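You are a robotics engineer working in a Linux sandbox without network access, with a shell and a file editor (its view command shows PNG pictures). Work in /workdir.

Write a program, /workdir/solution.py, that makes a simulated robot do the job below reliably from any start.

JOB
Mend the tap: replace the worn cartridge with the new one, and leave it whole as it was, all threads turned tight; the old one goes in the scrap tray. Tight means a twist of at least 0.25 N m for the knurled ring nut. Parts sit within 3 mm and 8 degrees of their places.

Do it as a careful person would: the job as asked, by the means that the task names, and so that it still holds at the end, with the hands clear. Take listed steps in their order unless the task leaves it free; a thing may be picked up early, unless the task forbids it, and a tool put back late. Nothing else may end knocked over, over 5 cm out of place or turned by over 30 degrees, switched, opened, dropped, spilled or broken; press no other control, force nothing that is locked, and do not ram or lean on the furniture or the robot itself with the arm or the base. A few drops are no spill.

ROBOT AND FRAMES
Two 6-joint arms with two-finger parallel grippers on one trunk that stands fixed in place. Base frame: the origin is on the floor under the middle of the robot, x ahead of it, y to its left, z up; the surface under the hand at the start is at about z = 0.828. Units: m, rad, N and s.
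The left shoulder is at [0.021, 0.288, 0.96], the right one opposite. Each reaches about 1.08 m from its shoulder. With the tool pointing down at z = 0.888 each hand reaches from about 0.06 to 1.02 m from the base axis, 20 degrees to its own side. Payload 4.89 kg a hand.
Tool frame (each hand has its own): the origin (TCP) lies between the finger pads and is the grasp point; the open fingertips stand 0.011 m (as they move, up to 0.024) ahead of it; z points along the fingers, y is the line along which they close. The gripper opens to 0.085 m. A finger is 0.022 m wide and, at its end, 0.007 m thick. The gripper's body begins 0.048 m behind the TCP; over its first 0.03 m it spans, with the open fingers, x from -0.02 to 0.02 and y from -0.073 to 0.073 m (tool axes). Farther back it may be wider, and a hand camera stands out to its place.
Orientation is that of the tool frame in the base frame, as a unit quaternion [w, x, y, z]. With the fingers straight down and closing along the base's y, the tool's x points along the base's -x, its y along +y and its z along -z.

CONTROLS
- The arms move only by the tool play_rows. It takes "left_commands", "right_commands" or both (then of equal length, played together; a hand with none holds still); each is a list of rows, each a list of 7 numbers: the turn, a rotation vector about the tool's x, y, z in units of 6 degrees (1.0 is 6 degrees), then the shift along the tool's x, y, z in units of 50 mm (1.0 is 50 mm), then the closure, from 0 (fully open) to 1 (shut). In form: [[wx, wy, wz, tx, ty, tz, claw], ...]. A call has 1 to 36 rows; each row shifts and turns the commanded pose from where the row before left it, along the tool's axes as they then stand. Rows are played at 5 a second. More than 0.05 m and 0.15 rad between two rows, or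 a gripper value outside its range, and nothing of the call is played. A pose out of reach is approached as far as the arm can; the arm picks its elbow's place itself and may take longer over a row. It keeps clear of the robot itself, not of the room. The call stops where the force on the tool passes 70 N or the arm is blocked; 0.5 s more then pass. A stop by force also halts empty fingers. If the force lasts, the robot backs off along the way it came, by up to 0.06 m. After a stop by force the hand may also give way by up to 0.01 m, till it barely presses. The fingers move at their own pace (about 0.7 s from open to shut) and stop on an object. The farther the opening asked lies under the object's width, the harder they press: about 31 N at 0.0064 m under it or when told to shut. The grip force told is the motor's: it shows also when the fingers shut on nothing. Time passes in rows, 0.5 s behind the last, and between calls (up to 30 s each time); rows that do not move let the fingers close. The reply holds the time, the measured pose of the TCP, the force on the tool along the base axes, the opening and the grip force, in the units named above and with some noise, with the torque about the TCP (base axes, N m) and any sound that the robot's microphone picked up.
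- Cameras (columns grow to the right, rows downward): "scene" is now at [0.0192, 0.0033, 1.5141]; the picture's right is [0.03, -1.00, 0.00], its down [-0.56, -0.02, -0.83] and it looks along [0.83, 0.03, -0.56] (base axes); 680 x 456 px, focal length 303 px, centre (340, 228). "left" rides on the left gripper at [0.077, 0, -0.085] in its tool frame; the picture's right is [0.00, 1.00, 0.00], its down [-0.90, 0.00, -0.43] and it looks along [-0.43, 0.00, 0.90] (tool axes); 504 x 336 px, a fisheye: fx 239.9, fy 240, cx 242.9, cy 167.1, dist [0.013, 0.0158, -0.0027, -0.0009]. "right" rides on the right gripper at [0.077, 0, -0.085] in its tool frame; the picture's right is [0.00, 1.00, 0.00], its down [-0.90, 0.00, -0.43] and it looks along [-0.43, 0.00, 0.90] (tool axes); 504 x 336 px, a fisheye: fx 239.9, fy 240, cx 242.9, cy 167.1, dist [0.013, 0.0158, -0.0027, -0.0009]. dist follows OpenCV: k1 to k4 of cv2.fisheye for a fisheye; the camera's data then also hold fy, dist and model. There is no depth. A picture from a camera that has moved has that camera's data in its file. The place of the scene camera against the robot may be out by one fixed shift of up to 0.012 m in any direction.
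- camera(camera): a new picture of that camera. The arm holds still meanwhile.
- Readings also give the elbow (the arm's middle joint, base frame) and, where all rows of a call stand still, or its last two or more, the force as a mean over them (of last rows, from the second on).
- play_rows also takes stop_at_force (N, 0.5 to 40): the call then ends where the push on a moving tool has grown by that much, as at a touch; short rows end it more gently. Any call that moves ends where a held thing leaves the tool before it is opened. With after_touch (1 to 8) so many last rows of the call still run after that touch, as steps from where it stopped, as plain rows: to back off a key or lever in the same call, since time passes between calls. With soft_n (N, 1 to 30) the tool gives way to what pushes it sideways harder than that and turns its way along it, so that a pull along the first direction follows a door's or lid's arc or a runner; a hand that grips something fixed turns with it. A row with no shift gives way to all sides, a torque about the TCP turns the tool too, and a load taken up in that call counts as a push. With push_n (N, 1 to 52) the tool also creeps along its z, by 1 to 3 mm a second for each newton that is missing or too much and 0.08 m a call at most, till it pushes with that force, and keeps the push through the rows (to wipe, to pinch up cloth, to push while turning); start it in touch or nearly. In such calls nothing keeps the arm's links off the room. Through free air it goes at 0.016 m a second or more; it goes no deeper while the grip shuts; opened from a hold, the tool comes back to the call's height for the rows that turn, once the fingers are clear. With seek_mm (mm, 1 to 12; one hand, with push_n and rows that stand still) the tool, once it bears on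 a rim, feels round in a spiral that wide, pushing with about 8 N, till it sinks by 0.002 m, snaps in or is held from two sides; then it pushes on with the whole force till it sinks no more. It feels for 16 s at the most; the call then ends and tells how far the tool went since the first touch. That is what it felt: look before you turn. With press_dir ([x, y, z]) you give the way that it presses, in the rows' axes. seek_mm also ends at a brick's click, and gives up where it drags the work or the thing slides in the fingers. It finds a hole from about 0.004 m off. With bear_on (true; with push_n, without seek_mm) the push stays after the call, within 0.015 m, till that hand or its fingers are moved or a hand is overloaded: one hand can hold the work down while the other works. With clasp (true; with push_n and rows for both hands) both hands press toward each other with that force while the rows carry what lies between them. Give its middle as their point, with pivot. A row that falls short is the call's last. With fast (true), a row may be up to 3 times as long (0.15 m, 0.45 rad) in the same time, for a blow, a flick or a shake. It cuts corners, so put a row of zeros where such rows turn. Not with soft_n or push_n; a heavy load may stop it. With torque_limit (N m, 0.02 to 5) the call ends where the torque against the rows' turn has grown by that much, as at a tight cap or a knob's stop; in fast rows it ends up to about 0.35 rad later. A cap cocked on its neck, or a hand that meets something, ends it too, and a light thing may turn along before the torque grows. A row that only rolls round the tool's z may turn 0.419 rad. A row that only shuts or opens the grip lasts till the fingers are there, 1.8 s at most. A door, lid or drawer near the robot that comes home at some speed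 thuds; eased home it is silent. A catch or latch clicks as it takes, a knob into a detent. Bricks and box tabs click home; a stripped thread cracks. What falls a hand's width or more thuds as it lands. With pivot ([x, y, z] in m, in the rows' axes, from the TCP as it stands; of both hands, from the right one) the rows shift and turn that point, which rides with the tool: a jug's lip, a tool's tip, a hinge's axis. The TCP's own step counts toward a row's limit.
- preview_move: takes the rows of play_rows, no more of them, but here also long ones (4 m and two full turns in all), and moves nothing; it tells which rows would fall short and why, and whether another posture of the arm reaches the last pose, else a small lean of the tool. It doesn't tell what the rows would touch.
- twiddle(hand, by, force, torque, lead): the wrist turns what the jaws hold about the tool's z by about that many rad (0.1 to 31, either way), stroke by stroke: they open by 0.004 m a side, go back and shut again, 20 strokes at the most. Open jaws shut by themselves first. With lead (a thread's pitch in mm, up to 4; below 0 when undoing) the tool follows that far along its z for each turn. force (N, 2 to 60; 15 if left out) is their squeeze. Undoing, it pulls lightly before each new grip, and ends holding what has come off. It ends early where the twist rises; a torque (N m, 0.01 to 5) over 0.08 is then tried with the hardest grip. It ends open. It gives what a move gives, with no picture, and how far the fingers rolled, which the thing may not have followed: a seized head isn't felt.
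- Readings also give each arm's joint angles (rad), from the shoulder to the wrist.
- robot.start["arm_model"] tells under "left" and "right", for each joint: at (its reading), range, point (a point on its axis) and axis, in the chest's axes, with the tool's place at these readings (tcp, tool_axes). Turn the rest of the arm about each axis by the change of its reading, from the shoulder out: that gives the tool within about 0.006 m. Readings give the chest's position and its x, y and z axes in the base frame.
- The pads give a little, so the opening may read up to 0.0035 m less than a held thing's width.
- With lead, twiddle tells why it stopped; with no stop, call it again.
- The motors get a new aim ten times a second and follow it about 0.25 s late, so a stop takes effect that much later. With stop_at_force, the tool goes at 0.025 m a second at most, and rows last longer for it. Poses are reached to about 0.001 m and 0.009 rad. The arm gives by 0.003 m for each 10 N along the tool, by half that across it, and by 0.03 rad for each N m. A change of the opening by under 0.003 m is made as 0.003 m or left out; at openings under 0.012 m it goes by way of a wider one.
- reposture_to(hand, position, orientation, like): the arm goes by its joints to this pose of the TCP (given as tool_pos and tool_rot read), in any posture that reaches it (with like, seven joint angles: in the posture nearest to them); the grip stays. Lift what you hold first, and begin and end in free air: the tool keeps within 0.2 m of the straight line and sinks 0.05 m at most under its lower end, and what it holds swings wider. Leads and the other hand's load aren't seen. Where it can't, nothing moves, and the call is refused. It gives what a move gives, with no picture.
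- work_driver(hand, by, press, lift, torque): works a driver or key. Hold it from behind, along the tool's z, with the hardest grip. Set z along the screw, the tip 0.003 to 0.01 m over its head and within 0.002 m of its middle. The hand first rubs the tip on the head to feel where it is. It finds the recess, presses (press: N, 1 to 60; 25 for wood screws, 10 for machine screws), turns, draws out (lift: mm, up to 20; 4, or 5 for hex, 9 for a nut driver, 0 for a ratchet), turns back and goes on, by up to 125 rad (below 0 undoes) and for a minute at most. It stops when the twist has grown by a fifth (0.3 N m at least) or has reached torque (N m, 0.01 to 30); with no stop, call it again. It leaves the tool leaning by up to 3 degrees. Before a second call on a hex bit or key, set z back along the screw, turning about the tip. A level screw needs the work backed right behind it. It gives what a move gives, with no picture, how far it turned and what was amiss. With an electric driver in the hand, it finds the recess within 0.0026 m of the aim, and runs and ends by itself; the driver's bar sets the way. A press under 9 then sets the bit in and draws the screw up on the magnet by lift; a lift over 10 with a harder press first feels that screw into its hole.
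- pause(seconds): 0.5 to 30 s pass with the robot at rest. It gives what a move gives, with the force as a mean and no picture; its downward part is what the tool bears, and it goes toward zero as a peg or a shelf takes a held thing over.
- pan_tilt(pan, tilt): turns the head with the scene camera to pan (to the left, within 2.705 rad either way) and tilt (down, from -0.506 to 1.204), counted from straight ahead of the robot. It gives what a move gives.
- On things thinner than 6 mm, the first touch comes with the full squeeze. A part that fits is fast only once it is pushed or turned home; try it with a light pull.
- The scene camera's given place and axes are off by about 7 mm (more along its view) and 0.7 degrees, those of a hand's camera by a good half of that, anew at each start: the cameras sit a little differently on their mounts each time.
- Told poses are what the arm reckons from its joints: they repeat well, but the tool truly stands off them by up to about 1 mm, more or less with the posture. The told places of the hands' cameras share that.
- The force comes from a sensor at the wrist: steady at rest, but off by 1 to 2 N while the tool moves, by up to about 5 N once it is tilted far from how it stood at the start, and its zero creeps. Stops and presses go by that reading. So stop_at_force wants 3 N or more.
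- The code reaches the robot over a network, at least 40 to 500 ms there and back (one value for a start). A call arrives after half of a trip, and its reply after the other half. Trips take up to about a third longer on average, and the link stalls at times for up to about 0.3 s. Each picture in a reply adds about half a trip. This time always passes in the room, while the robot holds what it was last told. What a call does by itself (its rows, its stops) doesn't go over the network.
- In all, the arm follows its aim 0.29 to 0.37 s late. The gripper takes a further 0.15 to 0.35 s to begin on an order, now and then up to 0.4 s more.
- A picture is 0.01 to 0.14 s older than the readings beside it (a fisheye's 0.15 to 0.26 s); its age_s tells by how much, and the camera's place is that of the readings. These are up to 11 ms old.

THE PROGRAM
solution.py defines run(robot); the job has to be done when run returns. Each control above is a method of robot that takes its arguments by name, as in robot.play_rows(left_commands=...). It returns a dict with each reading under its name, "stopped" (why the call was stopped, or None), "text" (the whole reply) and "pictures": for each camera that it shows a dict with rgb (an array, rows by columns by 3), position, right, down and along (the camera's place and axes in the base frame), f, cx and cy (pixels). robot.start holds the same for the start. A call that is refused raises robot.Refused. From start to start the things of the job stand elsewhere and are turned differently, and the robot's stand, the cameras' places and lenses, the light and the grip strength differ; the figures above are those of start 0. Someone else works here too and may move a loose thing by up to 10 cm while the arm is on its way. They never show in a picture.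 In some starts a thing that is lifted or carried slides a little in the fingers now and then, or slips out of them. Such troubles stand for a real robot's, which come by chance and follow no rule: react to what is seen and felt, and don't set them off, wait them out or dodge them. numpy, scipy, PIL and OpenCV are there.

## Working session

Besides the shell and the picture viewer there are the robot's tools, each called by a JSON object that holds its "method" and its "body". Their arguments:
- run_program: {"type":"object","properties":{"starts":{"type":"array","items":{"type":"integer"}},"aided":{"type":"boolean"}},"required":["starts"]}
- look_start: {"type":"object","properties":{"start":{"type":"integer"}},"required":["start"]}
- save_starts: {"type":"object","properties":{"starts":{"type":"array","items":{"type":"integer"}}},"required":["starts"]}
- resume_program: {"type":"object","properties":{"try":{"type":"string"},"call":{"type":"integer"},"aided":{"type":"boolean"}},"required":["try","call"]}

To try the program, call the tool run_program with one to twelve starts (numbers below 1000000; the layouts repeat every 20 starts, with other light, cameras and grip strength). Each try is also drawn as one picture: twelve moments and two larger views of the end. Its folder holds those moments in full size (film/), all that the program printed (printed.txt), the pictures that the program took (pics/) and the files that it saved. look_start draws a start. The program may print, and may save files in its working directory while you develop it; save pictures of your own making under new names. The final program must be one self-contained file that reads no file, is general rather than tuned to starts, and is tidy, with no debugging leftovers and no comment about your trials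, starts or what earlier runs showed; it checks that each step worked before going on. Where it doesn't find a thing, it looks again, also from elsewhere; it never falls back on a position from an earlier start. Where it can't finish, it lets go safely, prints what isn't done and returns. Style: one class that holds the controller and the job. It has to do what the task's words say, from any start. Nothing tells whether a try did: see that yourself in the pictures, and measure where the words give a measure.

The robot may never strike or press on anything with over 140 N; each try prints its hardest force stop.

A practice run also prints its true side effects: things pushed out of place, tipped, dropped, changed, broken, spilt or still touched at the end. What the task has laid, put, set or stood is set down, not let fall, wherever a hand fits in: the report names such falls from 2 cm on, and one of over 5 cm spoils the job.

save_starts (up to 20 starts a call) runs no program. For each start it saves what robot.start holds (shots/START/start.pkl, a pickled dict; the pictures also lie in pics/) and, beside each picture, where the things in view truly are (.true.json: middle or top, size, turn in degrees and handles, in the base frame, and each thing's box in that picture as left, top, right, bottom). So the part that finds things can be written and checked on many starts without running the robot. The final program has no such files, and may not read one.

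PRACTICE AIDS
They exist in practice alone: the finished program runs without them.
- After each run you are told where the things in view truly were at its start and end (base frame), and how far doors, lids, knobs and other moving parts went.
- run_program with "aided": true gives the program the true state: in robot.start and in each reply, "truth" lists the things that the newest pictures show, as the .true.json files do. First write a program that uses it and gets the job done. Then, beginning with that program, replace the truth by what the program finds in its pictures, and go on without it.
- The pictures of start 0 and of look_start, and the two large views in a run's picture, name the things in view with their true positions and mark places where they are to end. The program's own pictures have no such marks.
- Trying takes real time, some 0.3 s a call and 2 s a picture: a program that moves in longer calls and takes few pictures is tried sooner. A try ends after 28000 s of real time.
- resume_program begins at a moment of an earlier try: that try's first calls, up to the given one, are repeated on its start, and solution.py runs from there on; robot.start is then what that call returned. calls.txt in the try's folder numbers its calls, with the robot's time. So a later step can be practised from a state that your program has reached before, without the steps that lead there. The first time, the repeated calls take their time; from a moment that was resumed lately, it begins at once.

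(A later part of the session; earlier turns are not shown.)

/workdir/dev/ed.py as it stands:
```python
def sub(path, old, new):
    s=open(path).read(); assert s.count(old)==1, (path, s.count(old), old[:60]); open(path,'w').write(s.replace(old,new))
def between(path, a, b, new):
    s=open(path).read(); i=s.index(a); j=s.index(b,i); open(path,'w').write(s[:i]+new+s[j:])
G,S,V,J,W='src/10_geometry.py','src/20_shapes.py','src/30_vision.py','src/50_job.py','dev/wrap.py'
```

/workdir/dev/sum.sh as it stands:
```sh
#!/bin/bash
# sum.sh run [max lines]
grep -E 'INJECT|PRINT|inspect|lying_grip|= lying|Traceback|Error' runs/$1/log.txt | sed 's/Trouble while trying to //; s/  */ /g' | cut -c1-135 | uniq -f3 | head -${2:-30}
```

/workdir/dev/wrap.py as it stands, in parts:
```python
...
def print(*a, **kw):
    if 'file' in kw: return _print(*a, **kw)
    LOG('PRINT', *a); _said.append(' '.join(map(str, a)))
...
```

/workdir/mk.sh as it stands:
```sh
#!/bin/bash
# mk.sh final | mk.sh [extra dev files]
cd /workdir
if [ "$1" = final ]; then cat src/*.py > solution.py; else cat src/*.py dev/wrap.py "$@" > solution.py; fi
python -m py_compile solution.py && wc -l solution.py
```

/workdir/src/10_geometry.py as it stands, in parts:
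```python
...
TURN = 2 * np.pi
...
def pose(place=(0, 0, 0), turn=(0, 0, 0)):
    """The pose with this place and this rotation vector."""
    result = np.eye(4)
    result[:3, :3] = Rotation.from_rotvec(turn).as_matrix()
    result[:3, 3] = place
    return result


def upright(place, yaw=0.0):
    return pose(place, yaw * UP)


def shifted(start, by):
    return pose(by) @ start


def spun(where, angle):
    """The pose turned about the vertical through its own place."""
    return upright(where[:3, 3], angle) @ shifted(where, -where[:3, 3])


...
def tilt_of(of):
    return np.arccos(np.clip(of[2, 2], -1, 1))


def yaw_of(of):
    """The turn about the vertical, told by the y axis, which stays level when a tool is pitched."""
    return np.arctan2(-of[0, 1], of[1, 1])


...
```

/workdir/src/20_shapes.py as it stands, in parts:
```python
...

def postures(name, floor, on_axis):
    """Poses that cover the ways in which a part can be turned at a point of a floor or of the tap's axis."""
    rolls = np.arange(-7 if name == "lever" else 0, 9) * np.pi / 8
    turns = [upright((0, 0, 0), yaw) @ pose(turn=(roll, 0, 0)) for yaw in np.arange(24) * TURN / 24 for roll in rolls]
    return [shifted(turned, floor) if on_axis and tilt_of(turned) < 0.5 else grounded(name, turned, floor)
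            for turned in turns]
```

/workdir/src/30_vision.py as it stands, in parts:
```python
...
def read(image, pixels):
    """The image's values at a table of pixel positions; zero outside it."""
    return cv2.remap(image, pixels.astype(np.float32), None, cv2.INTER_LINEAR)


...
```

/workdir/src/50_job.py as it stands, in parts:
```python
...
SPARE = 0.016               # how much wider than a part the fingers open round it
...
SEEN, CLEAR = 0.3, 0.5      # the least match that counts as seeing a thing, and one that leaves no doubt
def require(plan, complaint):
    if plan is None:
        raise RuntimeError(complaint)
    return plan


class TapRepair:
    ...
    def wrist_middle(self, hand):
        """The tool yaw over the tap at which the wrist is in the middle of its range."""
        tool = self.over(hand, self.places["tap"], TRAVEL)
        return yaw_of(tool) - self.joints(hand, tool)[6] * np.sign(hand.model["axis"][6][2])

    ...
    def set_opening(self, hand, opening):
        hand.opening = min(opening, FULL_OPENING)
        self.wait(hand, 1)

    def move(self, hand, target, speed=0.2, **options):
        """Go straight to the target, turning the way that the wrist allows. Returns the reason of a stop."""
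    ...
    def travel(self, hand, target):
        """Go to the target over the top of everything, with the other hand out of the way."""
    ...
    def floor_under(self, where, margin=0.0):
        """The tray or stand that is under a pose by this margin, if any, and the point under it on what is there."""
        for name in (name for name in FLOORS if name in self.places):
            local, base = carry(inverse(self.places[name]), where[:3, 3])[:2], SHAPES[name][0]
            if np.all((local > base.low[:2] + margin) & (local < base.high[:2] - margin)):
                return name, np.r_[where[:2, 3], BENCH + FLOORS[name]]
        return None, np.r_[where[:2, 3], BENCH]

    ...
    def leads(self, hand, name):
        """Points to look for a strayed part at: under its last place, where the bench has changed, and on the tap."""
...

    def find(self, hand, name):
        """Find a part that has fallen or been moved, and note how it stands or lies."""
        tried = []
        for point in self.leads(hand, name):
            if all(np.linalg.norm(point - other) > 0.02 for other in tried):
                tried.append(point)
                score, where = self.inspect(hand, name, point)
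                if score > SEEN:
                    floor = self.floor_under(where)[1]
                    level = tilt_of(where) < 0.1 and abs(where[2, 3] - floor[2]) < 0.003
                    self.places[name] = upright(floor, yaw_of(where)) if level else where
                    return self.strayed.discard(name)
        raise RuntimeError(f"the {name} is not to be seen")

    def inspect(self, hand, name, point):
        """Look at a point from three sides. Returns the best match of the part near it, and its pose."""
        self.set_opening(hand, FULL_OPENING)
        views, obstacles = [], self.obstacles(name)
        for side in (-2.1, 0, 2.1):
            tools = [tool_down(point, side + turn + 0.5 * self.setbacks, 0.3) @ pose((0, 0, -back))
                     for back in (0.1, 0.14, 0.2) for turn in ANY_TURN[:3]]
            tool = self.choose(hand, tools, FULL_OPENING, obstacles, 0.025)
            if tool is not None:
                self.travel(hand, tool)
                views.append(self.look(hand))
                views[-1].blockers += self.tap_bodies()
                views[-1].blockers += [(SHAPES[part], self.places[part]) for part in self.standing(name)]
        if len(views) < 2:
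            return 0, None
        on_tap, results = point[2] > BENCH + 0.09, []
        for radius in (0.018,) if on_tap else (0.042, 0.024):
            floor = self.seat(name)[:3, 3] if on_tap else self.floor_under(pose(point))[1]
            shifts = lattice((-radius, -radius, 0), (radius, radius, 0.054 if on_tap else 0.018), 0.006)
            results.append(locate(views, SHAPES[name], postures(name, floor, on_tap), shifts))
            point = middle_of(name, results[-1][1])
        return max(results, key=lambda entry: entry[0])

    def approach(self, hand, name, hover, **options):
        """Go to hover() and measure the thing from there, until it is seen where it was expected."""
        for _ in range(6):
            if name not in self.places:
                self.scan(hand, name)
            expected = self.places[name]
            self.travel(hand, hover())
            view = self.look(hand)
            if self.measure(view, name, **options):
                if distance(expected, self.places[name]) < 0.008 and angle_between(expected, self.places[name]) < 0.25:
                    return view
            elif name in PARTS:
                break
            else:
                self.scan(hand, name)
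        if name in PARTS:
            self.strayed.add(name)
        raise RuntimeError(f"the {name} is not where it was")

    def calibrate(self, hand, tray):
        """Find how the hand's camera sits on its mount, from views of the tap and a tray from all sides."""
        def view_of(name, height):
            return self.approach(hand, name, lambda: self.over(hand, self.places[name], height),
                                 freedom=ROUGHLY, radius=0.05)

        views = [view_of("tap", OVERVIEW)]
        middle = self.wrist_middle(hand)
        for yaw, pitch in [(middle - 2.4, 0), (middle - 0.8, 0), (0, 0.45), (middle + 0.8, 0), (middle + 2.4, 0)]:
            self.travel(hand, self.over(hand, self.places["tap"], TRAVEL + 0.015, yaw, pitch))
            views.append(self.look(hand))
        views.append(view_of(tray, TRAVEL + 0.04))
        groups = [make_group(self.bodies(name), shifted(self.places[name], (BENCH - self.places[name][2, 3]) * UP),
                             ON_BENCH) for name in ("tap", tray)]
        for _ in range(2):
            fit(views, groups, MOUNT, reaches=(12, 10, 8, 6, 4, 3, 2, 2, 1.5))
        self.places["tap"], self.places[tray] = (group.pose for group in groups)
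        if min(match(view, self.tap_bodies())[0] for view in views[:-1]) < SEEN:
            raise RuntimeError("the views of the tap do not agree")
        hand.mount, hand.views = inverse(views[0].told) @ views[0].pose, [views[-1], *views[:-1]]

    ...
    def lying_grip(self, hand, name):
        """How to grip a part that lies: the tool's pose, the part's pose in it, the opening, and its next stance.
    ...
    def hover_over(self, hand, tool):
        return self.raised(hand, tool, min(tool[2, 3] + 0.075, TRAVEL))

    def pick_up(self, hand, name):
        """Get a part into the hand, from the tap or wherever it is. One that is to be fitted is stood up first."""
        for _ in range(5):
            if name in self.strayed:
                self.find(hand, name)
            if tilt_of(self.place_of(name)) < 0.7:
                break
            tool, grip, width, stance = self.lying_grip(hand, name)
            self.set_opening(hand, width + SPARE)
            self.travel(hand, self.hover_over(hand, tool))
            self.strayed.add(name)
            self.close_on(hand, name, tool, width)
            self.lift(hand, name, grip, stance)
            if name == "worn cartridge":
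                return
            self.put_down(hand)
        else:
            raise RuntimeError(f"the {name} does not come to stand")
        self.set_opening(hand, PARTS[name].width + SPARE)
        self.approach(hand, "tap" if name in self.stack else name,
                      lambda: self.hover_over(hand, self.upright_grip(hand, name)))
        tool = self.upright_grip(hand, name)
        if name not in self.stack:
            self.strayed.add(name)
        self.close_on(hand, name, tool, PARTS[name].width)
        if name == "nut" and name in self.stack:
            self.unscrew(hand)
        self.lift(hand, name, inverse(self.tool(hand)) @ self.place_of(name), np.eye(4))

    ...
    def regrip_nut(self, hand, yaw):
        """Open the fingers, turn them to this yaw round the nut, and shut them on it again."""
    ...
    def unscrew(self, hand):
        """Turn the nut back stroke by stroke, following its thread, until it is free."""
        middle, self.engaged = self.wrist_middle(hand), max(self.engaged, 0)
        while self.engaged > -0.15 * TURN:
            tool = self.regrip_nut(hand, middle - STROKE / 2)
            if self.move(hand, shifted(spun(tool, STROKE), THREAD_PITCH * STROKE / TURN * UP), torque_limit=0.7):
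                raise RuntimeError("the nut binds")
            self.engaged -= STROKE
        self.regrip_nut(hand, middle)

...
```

```bash
cd /workdir; for s in 0 3 5 11; do echo "=== $s"; dev/sum.sh 019_start$s 45; done
```

```text
=== 0
 44 t101 INJECT lever tilt 56 at [ 638.4 170.4 1052.3]
 46 t106 PRINT take off the lever: the lever slipped out of the fingers
 62 t137 = inspect left lever at [605.3 170.4 847. ] q0.36 err [-121.4 -153. 2.3] yaw -166.8 tilt 121.3/0 cpu14
 62 t137 > lying_grip left lever
 62 t137 PRINT take off the lever: the lever cannot be gripped where it lies
 63 t155 > lying_grip left lever
 63 t155 PRINT take off the lever: the lever cannot be gripped where it lies
 64 t158 > lying_grip left lever
 64 t158 PRINT take off the lever: the lever cannot be gripped where it lies
 64 t158 > lying_grip left lever
 64 t158 PRINT take off the lever: the lever cannot be gripped where it lies
 64 t158 > lying_grip left lever
 64 t158 PRINT take off the lever: the lever cannot be gripped where it lies
 64 t158 > lying_grip left lever
 64 t158 PRINT take off the lever: the lever cannot be gripped where it lies
 64 t158 > lying_grip left lever
 64 t158 PRINT take off the lever: the lever cannot be gripped where it lies
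 64 t158 > lying_grip left lever
 64 t158 PRINT take off the lever: the lever cannot be gripped where it lies
 64 t158 > lying_grip left lever
 64 t158 PRINT take off the lever: the lever cannot be gripped where it lies
 68 t170 PRINT Not done: take off the lever; take off the dome; take off the ring nut; put the worn cartridge in the scrap tray; put in
=== 3
 41 t 80 INJECT lever tilt 0 at [ 624. 120.4 1052.1]
 43 t 84 PRINT take off the lever: the lever slipped out of the fingers
 54 t102 = inspect left lever at [593.1 129.9 998. ] q0.23 err [ 297.7 -794.2 1022.9] yaw -121.9 tilt 40.6/176 cpu7
 77 t142 = inspect left lever at [531.9 156. 848. ] q0.33 err [ 156.1 -790.7 844.4] yaw 58.7 tilt 59.9/176 cpu13
 77 t142 > lying_grip left lever
 85 t173 PRINT take off the lever: the fingers did not shut on the lever
103 t201 = inspect left lever at [507. 139. 843.] q0.35 err [ 128.5 -757.1 822.4] yaw -91.6 tilt 100.6/176 cpu14
103 t201 > lying_grip left lever
103 t201 PRINT take off the lever: the lever cannot be gripped where it lies
104 t218 > lying_grip left lever
104 t218 PRINT take off the lever: the lever cannot be gripped where it lies
105 t219 > lying_grip left lever
105 t219 PRINT take off the lever: the lever cannot be gripped where it lies
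105 t219 > lying_grip left lever
105 t219 PRINT take off the lever: the lever cannot be gripped where it lies
105 t219 > lying_grip left lever
105 t219 PRINT take off the lever: the lever cannot be gripped where it lies
105 t219 > lying_grip left lever
105 t219 PRINT take off the lever: the lever cannot be gripped where it lies
105 t219 > lying_grip left lever
105 t219 PRINT take off the lever: the lever cannot be gripped where it lies
105 t219 > lying_grip left lever
105 t219 PRINT take off the lever: the lever cannot be gripped where it lies
109 t228 PRINT Not done: take off the lever; take off the dome; take off the ring nut; put the worn cartridge in the scrap tray; put in
=== 5
 72 t134 INJECT dome tilt 56 at [ 614.5 267. 1034.8]
 74 t138 PRINT take off the dome: the dome slipped out of the fingers
 92 t165 = inspect left dome at [614.5 266.8 847. ] q0.23 err [-41.8 -13.4 28.9] yaw 83.1 tilt 46.6/151 cpu8
112 t205 = inspect left dome at [681.2 248.3 848. ] q0.56 err [-0.9 -0.4 -0.5] yaw 68.3 tilt 151.0/151 cpu9
112 t205 > lying_grip left dome
121 t232 PRINT take off the dome: the fingers did not shut on the dome
139 t263 = inspect left dome at [675.7 258.5 843. ] q0.62 err [-0.3 -0.1 -0.5] yaw 55.1 tilt 150.1/151 cpu9
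139 t263 > lying_grip left dome
177 t341 = inspect left dome at [528. 269.7 847. ] q0.51 err [-0.9 0.7 -0.1] yaw -26.5 tilt 178.5/180 cpu9
177 t341 > lying_grip left dome
185 t364 PRINT take off the dome: the left hand fell short of its aim
202 t394 = inspect left dome at [560.1 292.6 847. ] q0.23 err [18.6 74.5 18.1] yaw 139.3 tilt 4.5/180 cpu8
222 t435 = inspect left dome at [513.2 296.3 848. ] q0.47 err [-2. -0.3 0.2] yaw -70.8 tilt 178.4/180 cpu8
222 t435 > lying_grip left dome
280 t564 PRINT take off the dome: the parts tray is not where it was
507 t1137 PRINT take off the dome: the dome slipped out of the fingers
523 t1170 = inspect left dome at [570. 276.6 847. ] q0.27 err [211. 618. 848.6] yaw -1.8 tilt 56.8/90 cpu8
543 t1210 = inspect left dome at [585.2 312.3 848. ] q0.30 err [259.3 630.5 839. ] yaw 14.0 tilt 38.1/90 cpu8
559 t1246 = inspect left dome at [513.2 320.3 848. ] q0.34 err [199.5 642. 830.6] yaw -14.5 tilt 46.1/90 cpu8
559 t1246 > lying_grip left dome
559 t1246 PRINT take off the dome: the dome cannot be gripped where it lies
564 t1262 PRINT Not done: take off the dome; take off the ring nut; put the worn cartridge in the scrap tray; put in the new cartridge;
=== 11
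 37 t 72 INJECT lever tilt 0 at [ 532. -69.4 1033.1]
 49 t 91 PRINT take off the lever: the lever did not touch down in its tray
 58 t106 PRINT take off the lever: the lever did not touch down in its tray
134 t229 INJECT dome tilt 24 at [ 531.1 -69. 1062.2]
136 t234 PRINT take off the dome: the dome slipped out of the fingers
147 t254 = inspect left dome at [531.3 -69.4 964.1] q0.63 err [-0.3 0.5 -5.2] yaw -8.5 tilt 176.8/0 cpu4
147 t254 > lying_grip left dome
181 t319 = inspect left dome at [456.1 218.9 847. ] q0.34 err [113.4 69.2 11.9] yaw -30.9 tilt 41.5/155 cpu9
181 t319 > lying_grip left dome
190 t346 PRINT take off the dome: the fingers did not shut on the dome
208 t377 = inspect left dome at [511.3 273.4 847. ] q0.26 err [122.1 106.5 28.3] yaw -15.8 tilt 40.9/155 cpu8
228 t417 = inspect left dome at [391.3 214.6 848. ] q0.58 err [-0.3 0.8 -0. ] yaw 74.0 tilt 154.0/155 cpu8
228 t417 > lying_grip left dome
239 t447 PRINT take off the dome: the dome slipped out of the fingers
257 t477 = inspect left dome at [396.4 206.6 843. ] q0.59 err [-1.4 -0.1 0.4] yaw 81.0 tilt 162.4/162 cpu8
257 t477 > lying_grip left dome
295 t560 = inspect left dome at [459. 211.8 847. ] q0.54 err [-0.1 0.8 0.3] yaw -10.3 tilt 178.2/180 cpu9
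295 t560 > lying_grip left dome
331 t634 = inspect left dome at [461.4 237.4 847. ] q0.37 err [-7.3 -3.9 0.3] yaw 6.2 tilt 89.9/90 cpu9
331 t634 > lying_grip left dome
369 t716 = inspect left dome at [465.6 220. 847. ] q0.58 err [-1.5 0.4 1. ] yaw 129.0 tilt 179.5/180 cpu9
369 t716 > lying_grip left dome
405 t789 = inspect left dome at [461.8 232.2 847. ] q0.53 err [-0.8 -0.6 -0.9] yaw -139.0 tilt 90.8/90 cpu9
405 t789 > lying_grip left dome
425 t831 PRINT take off the dome: the dome does not come to stand
442 t863 = inspect left dome at [462.5 202.4 847. ] q0.53 err [-0.6 -0. 0.3] yaw 81.6 tilt 0.4/0 cpu9
500 t1020 PRINT take off the ring nut: the nut slipped out of the fingers
512 t1040 = inspect left nut at [531. -69.2 961. ] q0.61 err [-1.1 -0.3 0.4] yaw 61.4 tilt 0.9/0 cpu5
521 t1063 PRINT take off the ring nut: the nut does not come free
534 t1091 PRINT take off the ring nut: the nut binds
644 t1306 PRINT Not done: take off the ring nut; put the worn cartridge in the scrap tray; put in the new cartridge; screw the ring nut
```

```bash
cd /workdir; awk '$1>=478 && $1<=575' runs/019_start11/log.txt | sed 's/  */ /g' | cut -c1-150 | grep -v '^[0-9]* t[0-9]* \. l [0-9]* at.*Tz -\?0.0[0-9]* w[0-9.]* *$' | head -70; python dev/events.py runs/019_start11 | grep nut | cut -c1-200 | tail -12
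```

```text
481 t946 . l 36 torque=0.7 at [531.3 -68.4 976.7] F [-2.4 2.8 4.7] Tz -0.06 w48.7 
486 t967 . l 36 torque=0.7 at [531.3 -69.1 977.6] F [0.7 2.8 1.6] Tz -0.05 w48.7 
490 t986 . l 36 torque=0.7 at [531.3 -68.7 977.9] F [0. 2.6 0.7] Tz -0.06 w49.3 
494 t1006 . l 36 torque=0.7 at [531.6 -68.8 979.5] F [ 0. -0.3 1.4] Tz -0.01 w49.6 
498 t1016 . l 5 stop_a=8 at [530.8 -68.9 991.7] F [-0.1 -0.2 0.6] Tz 0.0 w48.7 
499 t1017 . l 5 at [ 531. -68.8 1039.3] F [ 0. -0.2 1.2] Tz -0.03 w19.3 the held thing left the tool; the 
499 t1017 > note_slip left
500 t1020 !! the nut slipped out of the fingers
500 t1020 PRINT Trouble while trying to take off the ring nut: the nut slipped out of the fingers
501 t1021 > pick_up left nut
501 t1021 > find left nut
512 t1040 = inspect left nut at [531. -69.2 961. ] q0.61 err [-1.1 -0.3 0.4] yaw 61.4 tilt 0.9/0 cpu5
516 t1054 = measure nut True q0.41 err [-1.3 -0.4 0.4] yaw 61.4 tilt 0.9/0 cpu0
518 t1058 . l 2 stop_a=8 at [530.7 -69.4 981.2] F [-0.2 0.4 0.9] Tz 0.0 w64.7 
520 t1062 . l 5 stop_a=8 at [531.1 -69.7 981.5] F [ 1.4 -0.6 1. ] Tz -0.02 w48.7 the force on the tool changed by a 
521 t1063 !! the nut does not come free
521 t1063 PRINT Trouble while trying to take off the ring nut: the nut does not come free
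522 t1066 . l 2 stop_a=18 at [ 530.3 -69.5 1037. ] F [-0.2 -0.4 0.9] Tz -0.02 w65.2 
522 t1066 > pick_up left nut
527 t1071 = measure tap True q0.68 err [-0.7 0.7 0.5] yaw 0.4 tilt 0.0/0 cpu0
529 t1076 . l 2 stop_a=8 at [531. -69. 981.5] F [ 0.2 -0.3 1.2] Tz 0.02 w65.2 
530 t1078 > unscrew left
534 t1091 . l 36 torque=0.7 at [531.1 -69.6 980.3] F [2.6 1.2 1. ] Tz 0.04 w49.3 the torque grew by the amount aske 
534 t1091 !! the nut binds
534 t1091 PRINT Trouble while trying to take off the ring nut: the nut binds
536 t1095 . l 2 stop_a=18 at [ 529.6 -70.3 1035.7] F [-0.1 0.1 1. ] Tz 0.0 w65.5 
536 t1095 > pick_up left nut
541 t1101 = measure tap True q0.64 err [-1. 0.5 0.5] yaw 0.4 tilt 0.0/0 cpu0
543 t1105 . l 2 stop_a=8 at [530.8 -69.3 980.2] F [-0.6 -0.2 1.1] Tz -0.01 w65.5 
544 t1106 . l 1 stop_a=8 at [530.7 -69. 981.2] F [-0.3 0.3 1.3] Tz 0.02 w65.5 
545 t1108 > unscrew left
549 t1118 . l 36 torque=0.7 at [531.3 -68.2 980.1] F [-0.6 2.6 1.7] Tz 0.05 w49.6 the torque grew by the amount aske 
549 t1118 !! the nut binds
549 t1118 PRINT Trouble while trying to take off the ring nut: the nut binds
551 t1123 . l 2 stop_a=18 at [ 531.2 -69. 1035.3] F [-0.3 0.2 1. ] Tz 0.0 w65.5 
551 t1123 > pick_up left nut
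556 t1129 = measure tap True q0.67 err [-0.8 0.4 0.5] yaw -0.6 tilt 0.0/0 cpu0
558 t1133 . l 2 stop_a=8 at [530.9 -69.4 981.5] F [-0.3 -0.3 1.4] Tz 0.01 w65.5 
559 t1135 > unscrew left
563 t1142 . l 36 torque=0.7 at [530.6 -69.7 979.6] F [0.5 0.6 1. ] Tz 0.03 w49.6 the torque grew by the amount aske 
563 t1142 !! the nut binds
563 t1142 PRINT Trouble while trying to take off the ring nut: the nut binds
565 t1147 . l 2 stop_a=18 at [ 530. -69.5 1034.7] F [-0.3 0. 0.8] Tz 0.01 w65.5 
565 t1147 > pick_up left nut
570 t1152 = measure tap True q0.62 err [-0.3 0.4 0.5] yaw -0.7 tilt 0.0/0 cpu0
572 t1156 . l 2 stop_a=8 at [531.2 -69.1 981. ] F [-0.3 -0.1 1.5] Tz 0.0 w65.5 
573 t1158 > unscrew left
  t 1016-1017 knurled ring nut [0.532, -0.069, 0.977, -10.0, 0] -> [0.532, -0.069, 0.965, -14.0, 0] | in L [-1.   0.7 14.7] 25 -> [-0.7  0.6 74.3] 21 w 0.0193
  t 1257-1260 knurled ring nut [0.532, -0.069, 0.965, -15.0, 0] -> [0.532, -0.069, 0.965, -18.0, 0] | in L [ 0.5 -0.1 15.2] 168 -> [ 0.1  0.1 15.2] 126 w 0.0496
  t 1291-1294 knurled ring nut [0.532, -0.069, 0.965, -18.0, 0] -> [0.532, -0.069, 0.965, -15.0, 0] | in L [ 1.  -0.2 15.2] 165 -> [ 1.6  0.2 15.2] 129 w 0.0493
```

```bash
cd /workdir; ls runs/019_start11 | grep -v pkl; python - <<'E'
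import json,numpy as np
from scipy.spatial.transform import Rotation as Rot
for l in open('runs/019_start11/truth.jsonl'):
    r=json.loads(l)
    if (476<=r['n']<=501 or 517<=r['n']<=536) and r['L']:
        q=r['Lq'];R=Rot.from_quat([q[1],q[2],q[3],q[0]]).as_matrix(); hy=np.degrees(np.arctan2(-R[0,1],R[1,1]))
        print(r['n'],r['t'],r['L'][2],round(hy),r['Lw'],r['things'].get('knurled ring nut'),r['things'].get('spare mixer tap',[0]*5)[3],r['heard'],(r['stopped'] or '')[:110])
E
sed -n '521,523p;534,536p' runs/019_start11/calls.txt | cut -c1-300
```

```text
calls.txt
film
film.png
log.txt
pics
printed.txt
solution.py
truth.jsonl
476 928.6 0.9768 0 0.0652 [0.532, -0.069, 0.961, -117.0, 0] -117.0 None 
477 934.0 0.9745 176 0.0652 [0.532, -0.069, 0.961, -117.0, 0] -117.0 None 
478 934.9 0.9745 177 0.0652 [0.532, -0.069, 0.961, -117.0, 0] -117.0 None 
479 935.9 0.9755 177 0.0652 [0.532, -0.069, 0.961, -117.0, 0] -117.0 None 
480 938.0 0.9755 177 0.0487 [0.532, -0.069, 0.961, -117.0, 0] -117.0 None 
481 946.0 0.9767 114 0.0487 [0.532, -0.069, 0.962, -180.0, 0] -117.0 None 
482 948.1 0.9766 114 0.0652 [0.532, -0.069, 0.962, -180.0, 0] -117.0 None 
483 956.1 0.9752 177 0.0652 [0.532, -0.069, 0.962, -180.0, 0] -117.0 None 
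484 957.0 0.9762 177 0.0652 [0.532, -0.069, 0.962, -180.0, 0] -117.0 None 
485 959.2 0.9763 177 0.0493 [0.532, -0.069, 0.962, -180.0, 0] -117.0 None 
486 967.2 0.9776 114 0.0487 [0.532, -0.069, 0.963, 116.0, 0] -117.0 None 
487 968.5 0.9776 114 0.0652 [0.532, -0.069, 0.963, 116.0, 0] -117.0 None 
488 976.5 0.977 177 0.0652 [0.532, -0.069, 0.963, 116.0, 0] -117.0 None 
489 978.5 0.9771 177 0.0493 [0.532, -0.069, 0.963, 116.0, 0] -117.0 None 
490 986.4 0.9779 114 0.0493 [0.532, -0.069, 0.965, 53.0, 0] -117.0 None 
491 987.8 0.978 114 0.0655 [0.532, -0.069, 0.965, 53.0, 0] -117.0 None 
492 995.8 0.9787 177 0.0655 [0.532, -0.069, 0.965, 53.0, 0] -117.0 None 
493 997.9 0.9788 177 0.0496 [0.532, -0.069, 0.965, 53.0, 0] -117.0 None 
494 1005.9 0.9795 114 0.0496 [0.532, -0.069, 0.965, -10.0, 0] -117.0 None 
495 1007.2 0.9795 114 0.0655 [0.532, -0.069, 0.965, -10.0, 0] -117.0 None 
496 1011.6 0.9796 -35 0.0655 [0.532, -0.069, 0.965, -10.0, 0] -117.0 None 
497 1013.8 0.9797 -35 0.0487 [0.532, -0.069, 0.966, -10.0, 0] -117.0 None 
498 1015.5 0.9917 -35 0.0487 [0.532, -0.069, 0.977, -10.0, 0] -117.0 None 
499 1017.1 1.0393 -35 0.0193 [0.532, -0.069, 0.965, -14.0, 0] -117.0 None stopped in row 5 (left hand): the held thing left the tool; the commanded pose is now the measured one
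500 1019.7 1.0394 -35 0.0 [0.532, -0.069, 0.965, -14.0, 0] -117.0 None 
501 1021.2 1.0394 -35 0.016 [0.532, -0.069, 0.965, -14.0, 0] -117.0 None 
517 1055.3 1.0308 52 0.0647 [0.532, -0.069, 0.965, -14.0, 0] -117.0 None 
518 1058.1 0.9812 51 0.0647 [0.532, -0.069, 0.965, -14.0, 0] -117.0 None 
519 1060.2 0.9816 51 0.0487 [0.532, -0.069, 0.965, -14.0, 0] -117.0 None 
520 1061.6 0.9815 51 0.0487 [0.532, -0.069, 0.965, -14.0, 0] -117.0 None stopped in row 4 (left hand): the force on the tool changed by as much as was asked; the commanded pose now li
521 1063.0 0.9816 51 0.0652 [0.532, -0.069, 0.965, -14.0, 0] -117.0 None 
522 1065.9 1.037 51 0.0652 [0.532, -0.069, 0.965, -14.0, 0] -117.0 None 
523 1066.9 1.0368 51 0.0652 [0.532, -0.069, 0.965, -14.0, 0] -117.0 None 
524 1067.9 1.0519 51 0.0652 [0.532, -0.069, 0.965, -14.0, 0] -117.0 None 
525 1070.0 1.0523 103 0.0652 [0.532, -0.069, 0.965, -14.0, 0] -117.0 None 
526 1071.2 1.0521 103 0.0652 [0.532, -0.069, 0.965, -14.0, 0] -117.0 None 
528 1072.8 1.0307 103 0.0652 [0.532, -0.069, 0.965, -14.0, 0] -117.0 None 
529 1075.5 0.9815 103 0.0652 [0.532, -0.069, 0.965, -14.0, 0] -117.0 None 
530 1077.5 0.9817 103 0.0493 [0.532, -0.069, 0.965, -14.0, 0] -117.0 None 
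531 1078.9 0.9817 103 0.0655 [0.532, -0.069, 0.965, -14.0, 0] -117.0 None 
532 1086.6 0.98 177 0.0655 [0.532, -0.069, 0.965, -14.0, 0] -117.0 None 
533 1088.6 0.9803 177 0.0496 [0.532, -0.069, 0.965, -14.0, 0] -117.0 None 
534 1090.9 0.9803 -144 0.0493 [0.532, -0.069, 0.965, -15.0, 0] -117.0 None stopped in row 7 (left hand): the torque grew by the amount asked; the commanded pose is now the measured one
535 1092.2 0.9803 -144 0.0655 [0.532, -0.069, 0.965, -16.0, 0] -117.0 None 
536 1095.2 1.0357 -144 0.0655 [0.532, -0.069, 0.965, -16.0, 0] -117.0 None 
521 1063.0 s play_rows
522 1065.9 s play_rows
523 1066.9 s play_rows
534 1090.9 s play_rows
535 1092.2 s play_rows
536 1095.2 s play_rows
```

```bash
cd /workdir; cp solution.py /tmp/solution_inject.py; cat > solution.py <<'E'
import numpy as np
def run(robot):
    def rows(rs, **k):
        o = robot.play_rows(left_commands=[[0,0,float(a)/np.radians(6),0,0,float(z)/0.05,c] for a,z,c in rs], **k)
        t = [x for x in o.get('truth') or [] if x['name']=='knurled ring nut']
        print(len(rs), np.round(rs[0],4), k, 'z', o['left_tool_pos'][2], 'j', o['left_joint angles'][6], 'F', o['left_contact_force'], 'T', o['left_ft_torque'], 'w', o['left_gripper_width'], [(x['centre'], x['yaw'], x['tilt']) for x in t], (o['stopped'] or '')[18:60], o.get('heard'))
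        return o
    rows([(0,0,1)]*2)
    for _ in range(5): rows([(-0.03,0,1)])
    for _ in range(4): rows([(0.06,0,1)])
    rows([(0.1,0,1)]*10, torque_limit=0.5)
    rows([(-0.1,-0.00003,1)]*20, torque_limit=0.6)
    rows([(0,-0.002,1)]*5, stop_at_force=15)
    rows([(0,0,1)]*2)
E
```

```text
(no output)
```

{"method": "resume_program", "body": {"try": "runs/019_start11", "call": 533, "aided": true}}

```text
start 11: the program ran to its end; ended at 1108 s after 14 calls; force stops 0; side effects: mx nut is still touched; picture: runs/020_start11/film.png
truly, at the start (base frame, m): spare mixer tap middle [0.504, -0.056, 0.895], turned -117.0 degrees; new cartridge middle [0.484, 0.132, 0.868], turned 77.0 degrees; cover dome middle [0.532, -0.069, 0.964], turned -117.0 degrees; tap lever middle [0.503, -0.055, 0.999], turned -117.0 degrees; scrap tray top [0.546, -0.292, 0.832], turned -82.0 degrees; scrap tray middle [0.546, -0.292, 0.843], turned -82.0 degrees; rechargeable battery middle [0.68, -0.25, 0.853], turned -80.0 degrees; rechargeable battery middle [0.7, -0.215, 0.853], turned -80.0 degrees; battery tester test button middle [0.696, -0.334, 0.851], slid to -0.0 (shut 0.0, open 0.003); tap parts tray middle [0.512, 0.208, 0.834], turned -94.0 degrees; battery tester middle [0.73, -0.33, 0.848], turned -84.0 degrees; silver ring middle [0.68, -0.09, 0.832], turned -90.0 degrees; rinsing cup middle [0.8, -0.17, 0.874], turned -90.0 degrees; ultraviolet box lid middle [0.734, -0.53, 0.885], turned to -0.0 degrees (shut 0.0, open 100.0); measuring jug middle [0.74, 0.27, 0.9], turned 110.0 degrees
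truly, at the end (base frame, m): spare mixer tap middle [0.504, -0.056, 0.895], turned -117.0 degrees; new cartridge middle [0.485, 0.132, 0.868], turned 77.0 degrees; knurled ring nut middle [0.53, -0.07, 0.975], turned 67.0 degrees; cover dome middle [0.56, 0.161, 0.847], turned -55.0 degrees; tap lever middle [0.549, 0.258, 0.849], turned 58.0 degrees; worn cartridge middle [0.529, -0.069, 0.964], turned -116.0 degrees; scrap tray top [0.546, -0.292, 0.832], turned -82.0 degrees; silver ring middle [0.68, -0.09, 0.832], turned -90.0 degrees; reading glasses middle [0.71, 0.05, 0.849], turned -78.0 degrees; rechargeable battery middle [0.7, -0.215, 0.853], turned -80.0 degrees; scrap tray middle [0.546, -0.292, 0.843], turned -82.0 degrees; rechargeable battery middle [0.68, -0.25, 0.853], turned -80.0 degrees; rinsing cup middle [0.8, -0.17, 0.874], turned -90.0 degrees; tap parts tray middle [0.513, 0.208, 0.834], turned -94.0 degrees; battery tester test button middle [0.696, -0.334, 0.851], slid to -0.0 (shut 0.0, open 0.003); scent oil bottle middle [0.85, -0.07, 0.861], turned -80.0 degrees
truly, parts that move: battery tester test button slides from 0 (shut) to 3 (open) mm: -0 at the start, -0 to -0 on the way, -0 at the end; ultraviolet box lid turns from 0 (shut) to 100 (open) degrees: -0 at the start, -0 to -0 on the way, -0 at the end; ultraviolet box start button slides from 0 (shut) to 3 (open) mm: -0 at the start, -0 to -0 on the way, -0 at the end; top centre bench drawer slides from 0 (shut) to 380 (open) mm: 0 at the start, 0 to 0 on the way, 0 at the end; wax warmer heat dial turns from 0 (shut) to 180 (open) degrees: 0 at the start, 0 to 0 on the way, 0 at the end; middle centre bench drawer slides from 0 (shut) to 380 (open) mm: 0 at the start,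 0 to 0 on the way, 0 at the end
2 [0 0 1] {} z 0.9804 j -2.588 F [-0.5, 0.0, 1.4] T [0.0, -0.03, -0.02] w 0.0496 []  None
1 [-0.03  0.    1.  ] {} z 0.9804 j -2.564 F [-0.4, 0.2, 0.9] T [-0.03, -0.03, -0.06] w 0.0496 []  None
1 [-0.03  0.    1.  ] {} z 0.9804 j -2.539 F [-0.3, 0.1, 1.1] T [0.03, -0.05, -0.44] w 0.0496 []  None
1 [-0.03  0.    1.  ] {} z 0.9804 j -2.512 F [-0.1, -0.2, 1.3] T [0.09, -0.02, -0.34] w 0.0496 []  None
1 [-0.03  0.    1.  ] {} z 0.9804 j -2.473 F [0.0, -0.7, 1.2] T [0.14, 0.04, -0.29] w 0.0496 []  None
1 [-0.03  0.    1.  ] {} z 0.9804 j -2.445 F [0.1, -0.3, 0.8] T [0.09, 0.03, -0.25] w 0.0493 []  None
1 [0.06 0.   1.  ] {} z 0.9804 j -2.498 F [-0.5, 0.0, 1.5] T [0.05, -0.05, 0.05] w 0.0493 []  None
1 [0.06 0.   1.  ] {} z 0.9804 j -2.555 F [-0.1, 0.0, 1.4] T [0.05, 0.02, 0.03] w 0.0493 []  None
1 [0.06 0.   1.  ] {} z 0.9804 j -2.62 F [-0.4, 0.2, 1.1] T [0.02, -0.04, 0.04] w 0.0493 []  None
1 [0.06 0.   1.  ] {} z 0.9803 j -2.676 F [-0.2, 0.3, 1.0] T [0.04, -0.02, 0.05] w 0.0493 []  None
10 [0.1 0.  1. ] {'torque_limit': 0.5} z 0.9802 j -3.063 F [0.7, 6.5, 1.5] T [-0.11, 0.18, 0.04] w 0.0493 []  None
20 [-0.1 -0.   1. ] {'torque_limit': 0.6} z 0.9803 j -1.061 F [2.9, 2.4, 1.3] T [0.06, -0.04, -0.02] w 0.0493 []  None
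5 [ 0.    -0.002  1.   ] {'stop_at_force': 15} z 0.9897 j -1.061 F [0.1, 0.1, 0.1] T [0.01, 0.02, -0.02] w 0.0493 []  None
2 [0 0 1] {} z 0.9896 j -1.061 F [-0.1, 0.2, 0.3] T [0.0, 0.0, -0.02] w 0.0493 []  None
```

```bash
cd /workdir; rm -rf /tmp/src_v3; cp -r src /tmp/src_v3; python - <<'E'
exec(open('dev/ed.py').read())
between(S,'def postures(','zzzz' if False else '    return [shifted(turned, floor) if on_axis','''def postures(name, floor, on_axis):
    """Poses that cover the ways in which a part can be turned at a point of a floor or of the tap's axis."""
    turns = [upright((0, 0, 0), yaw * TURN / 24) @ pose(turn=(roll * np.pi / 8, 0, 0))
             for yaw in range(24) for roll in range(-7 if name == "lever" else 0, 9)
             if name == "lever" or yaw == 0 or 0 < roll < 8]
''')
between(J,'    def find(self, hand, name):','    def inspect(','''    def find(self, hand, name):
        """Find a part that has fallen or been moved, and note how it stands or lies."""
        tried, best, where = [], SEEN, None
        for point in self.leads(hand, name):
            if all(np.linalg.norm(point - other) > 0.02 for other in tried):
                tried.append(point)
                best, where = max((best, where), self.inspect(hand, name, point), key=lambda entry: entry[0])
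            if best > 0.85 * CLEAR:
                break
        floor = self.floor_under(require(where, f"the {name} is not to be seen"))[1]
        level = tilt_of(where) < 0.1 and abs(where[2, 3] - floor[2]) < 0.003
        self.places[name] = upright(floor, yaw_of(where)) if level else where
        self.strayed.discard(name)

''')
sub(J,'''            tool, grip, width, stance = self.lying_grip(hand, name)
            self.set_opening(hand, width + SPARE)
            self.travel(hand, self.hover_over(hand, tool))
            self.strayed.add(name)
''','''            self.strayed.add(name)
            tool, grip, width, stance = self.lying_grip(hand, name)
            self.set_opening(hand, width + SPARE)
            self.travel(hand, self.hover_over(hand, tool))
''')
sub(J,'''        middle, self.engaged = self.wrist_middle(hand), max(self.engaged, 0)
        while''','''        middle = self.wrist_middle(hand)
        if self.engaged <= 0:   # a nut that has caught on the thread's start comes free once it is turned in a little
            self.move(hand, spun(self.regrip_nut(hand, middle), -1.5), torque_limit=0.3)
            self.engaged = 1.5
        while''')
E
./mk.sh
```

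```text
1425 solution.py
```

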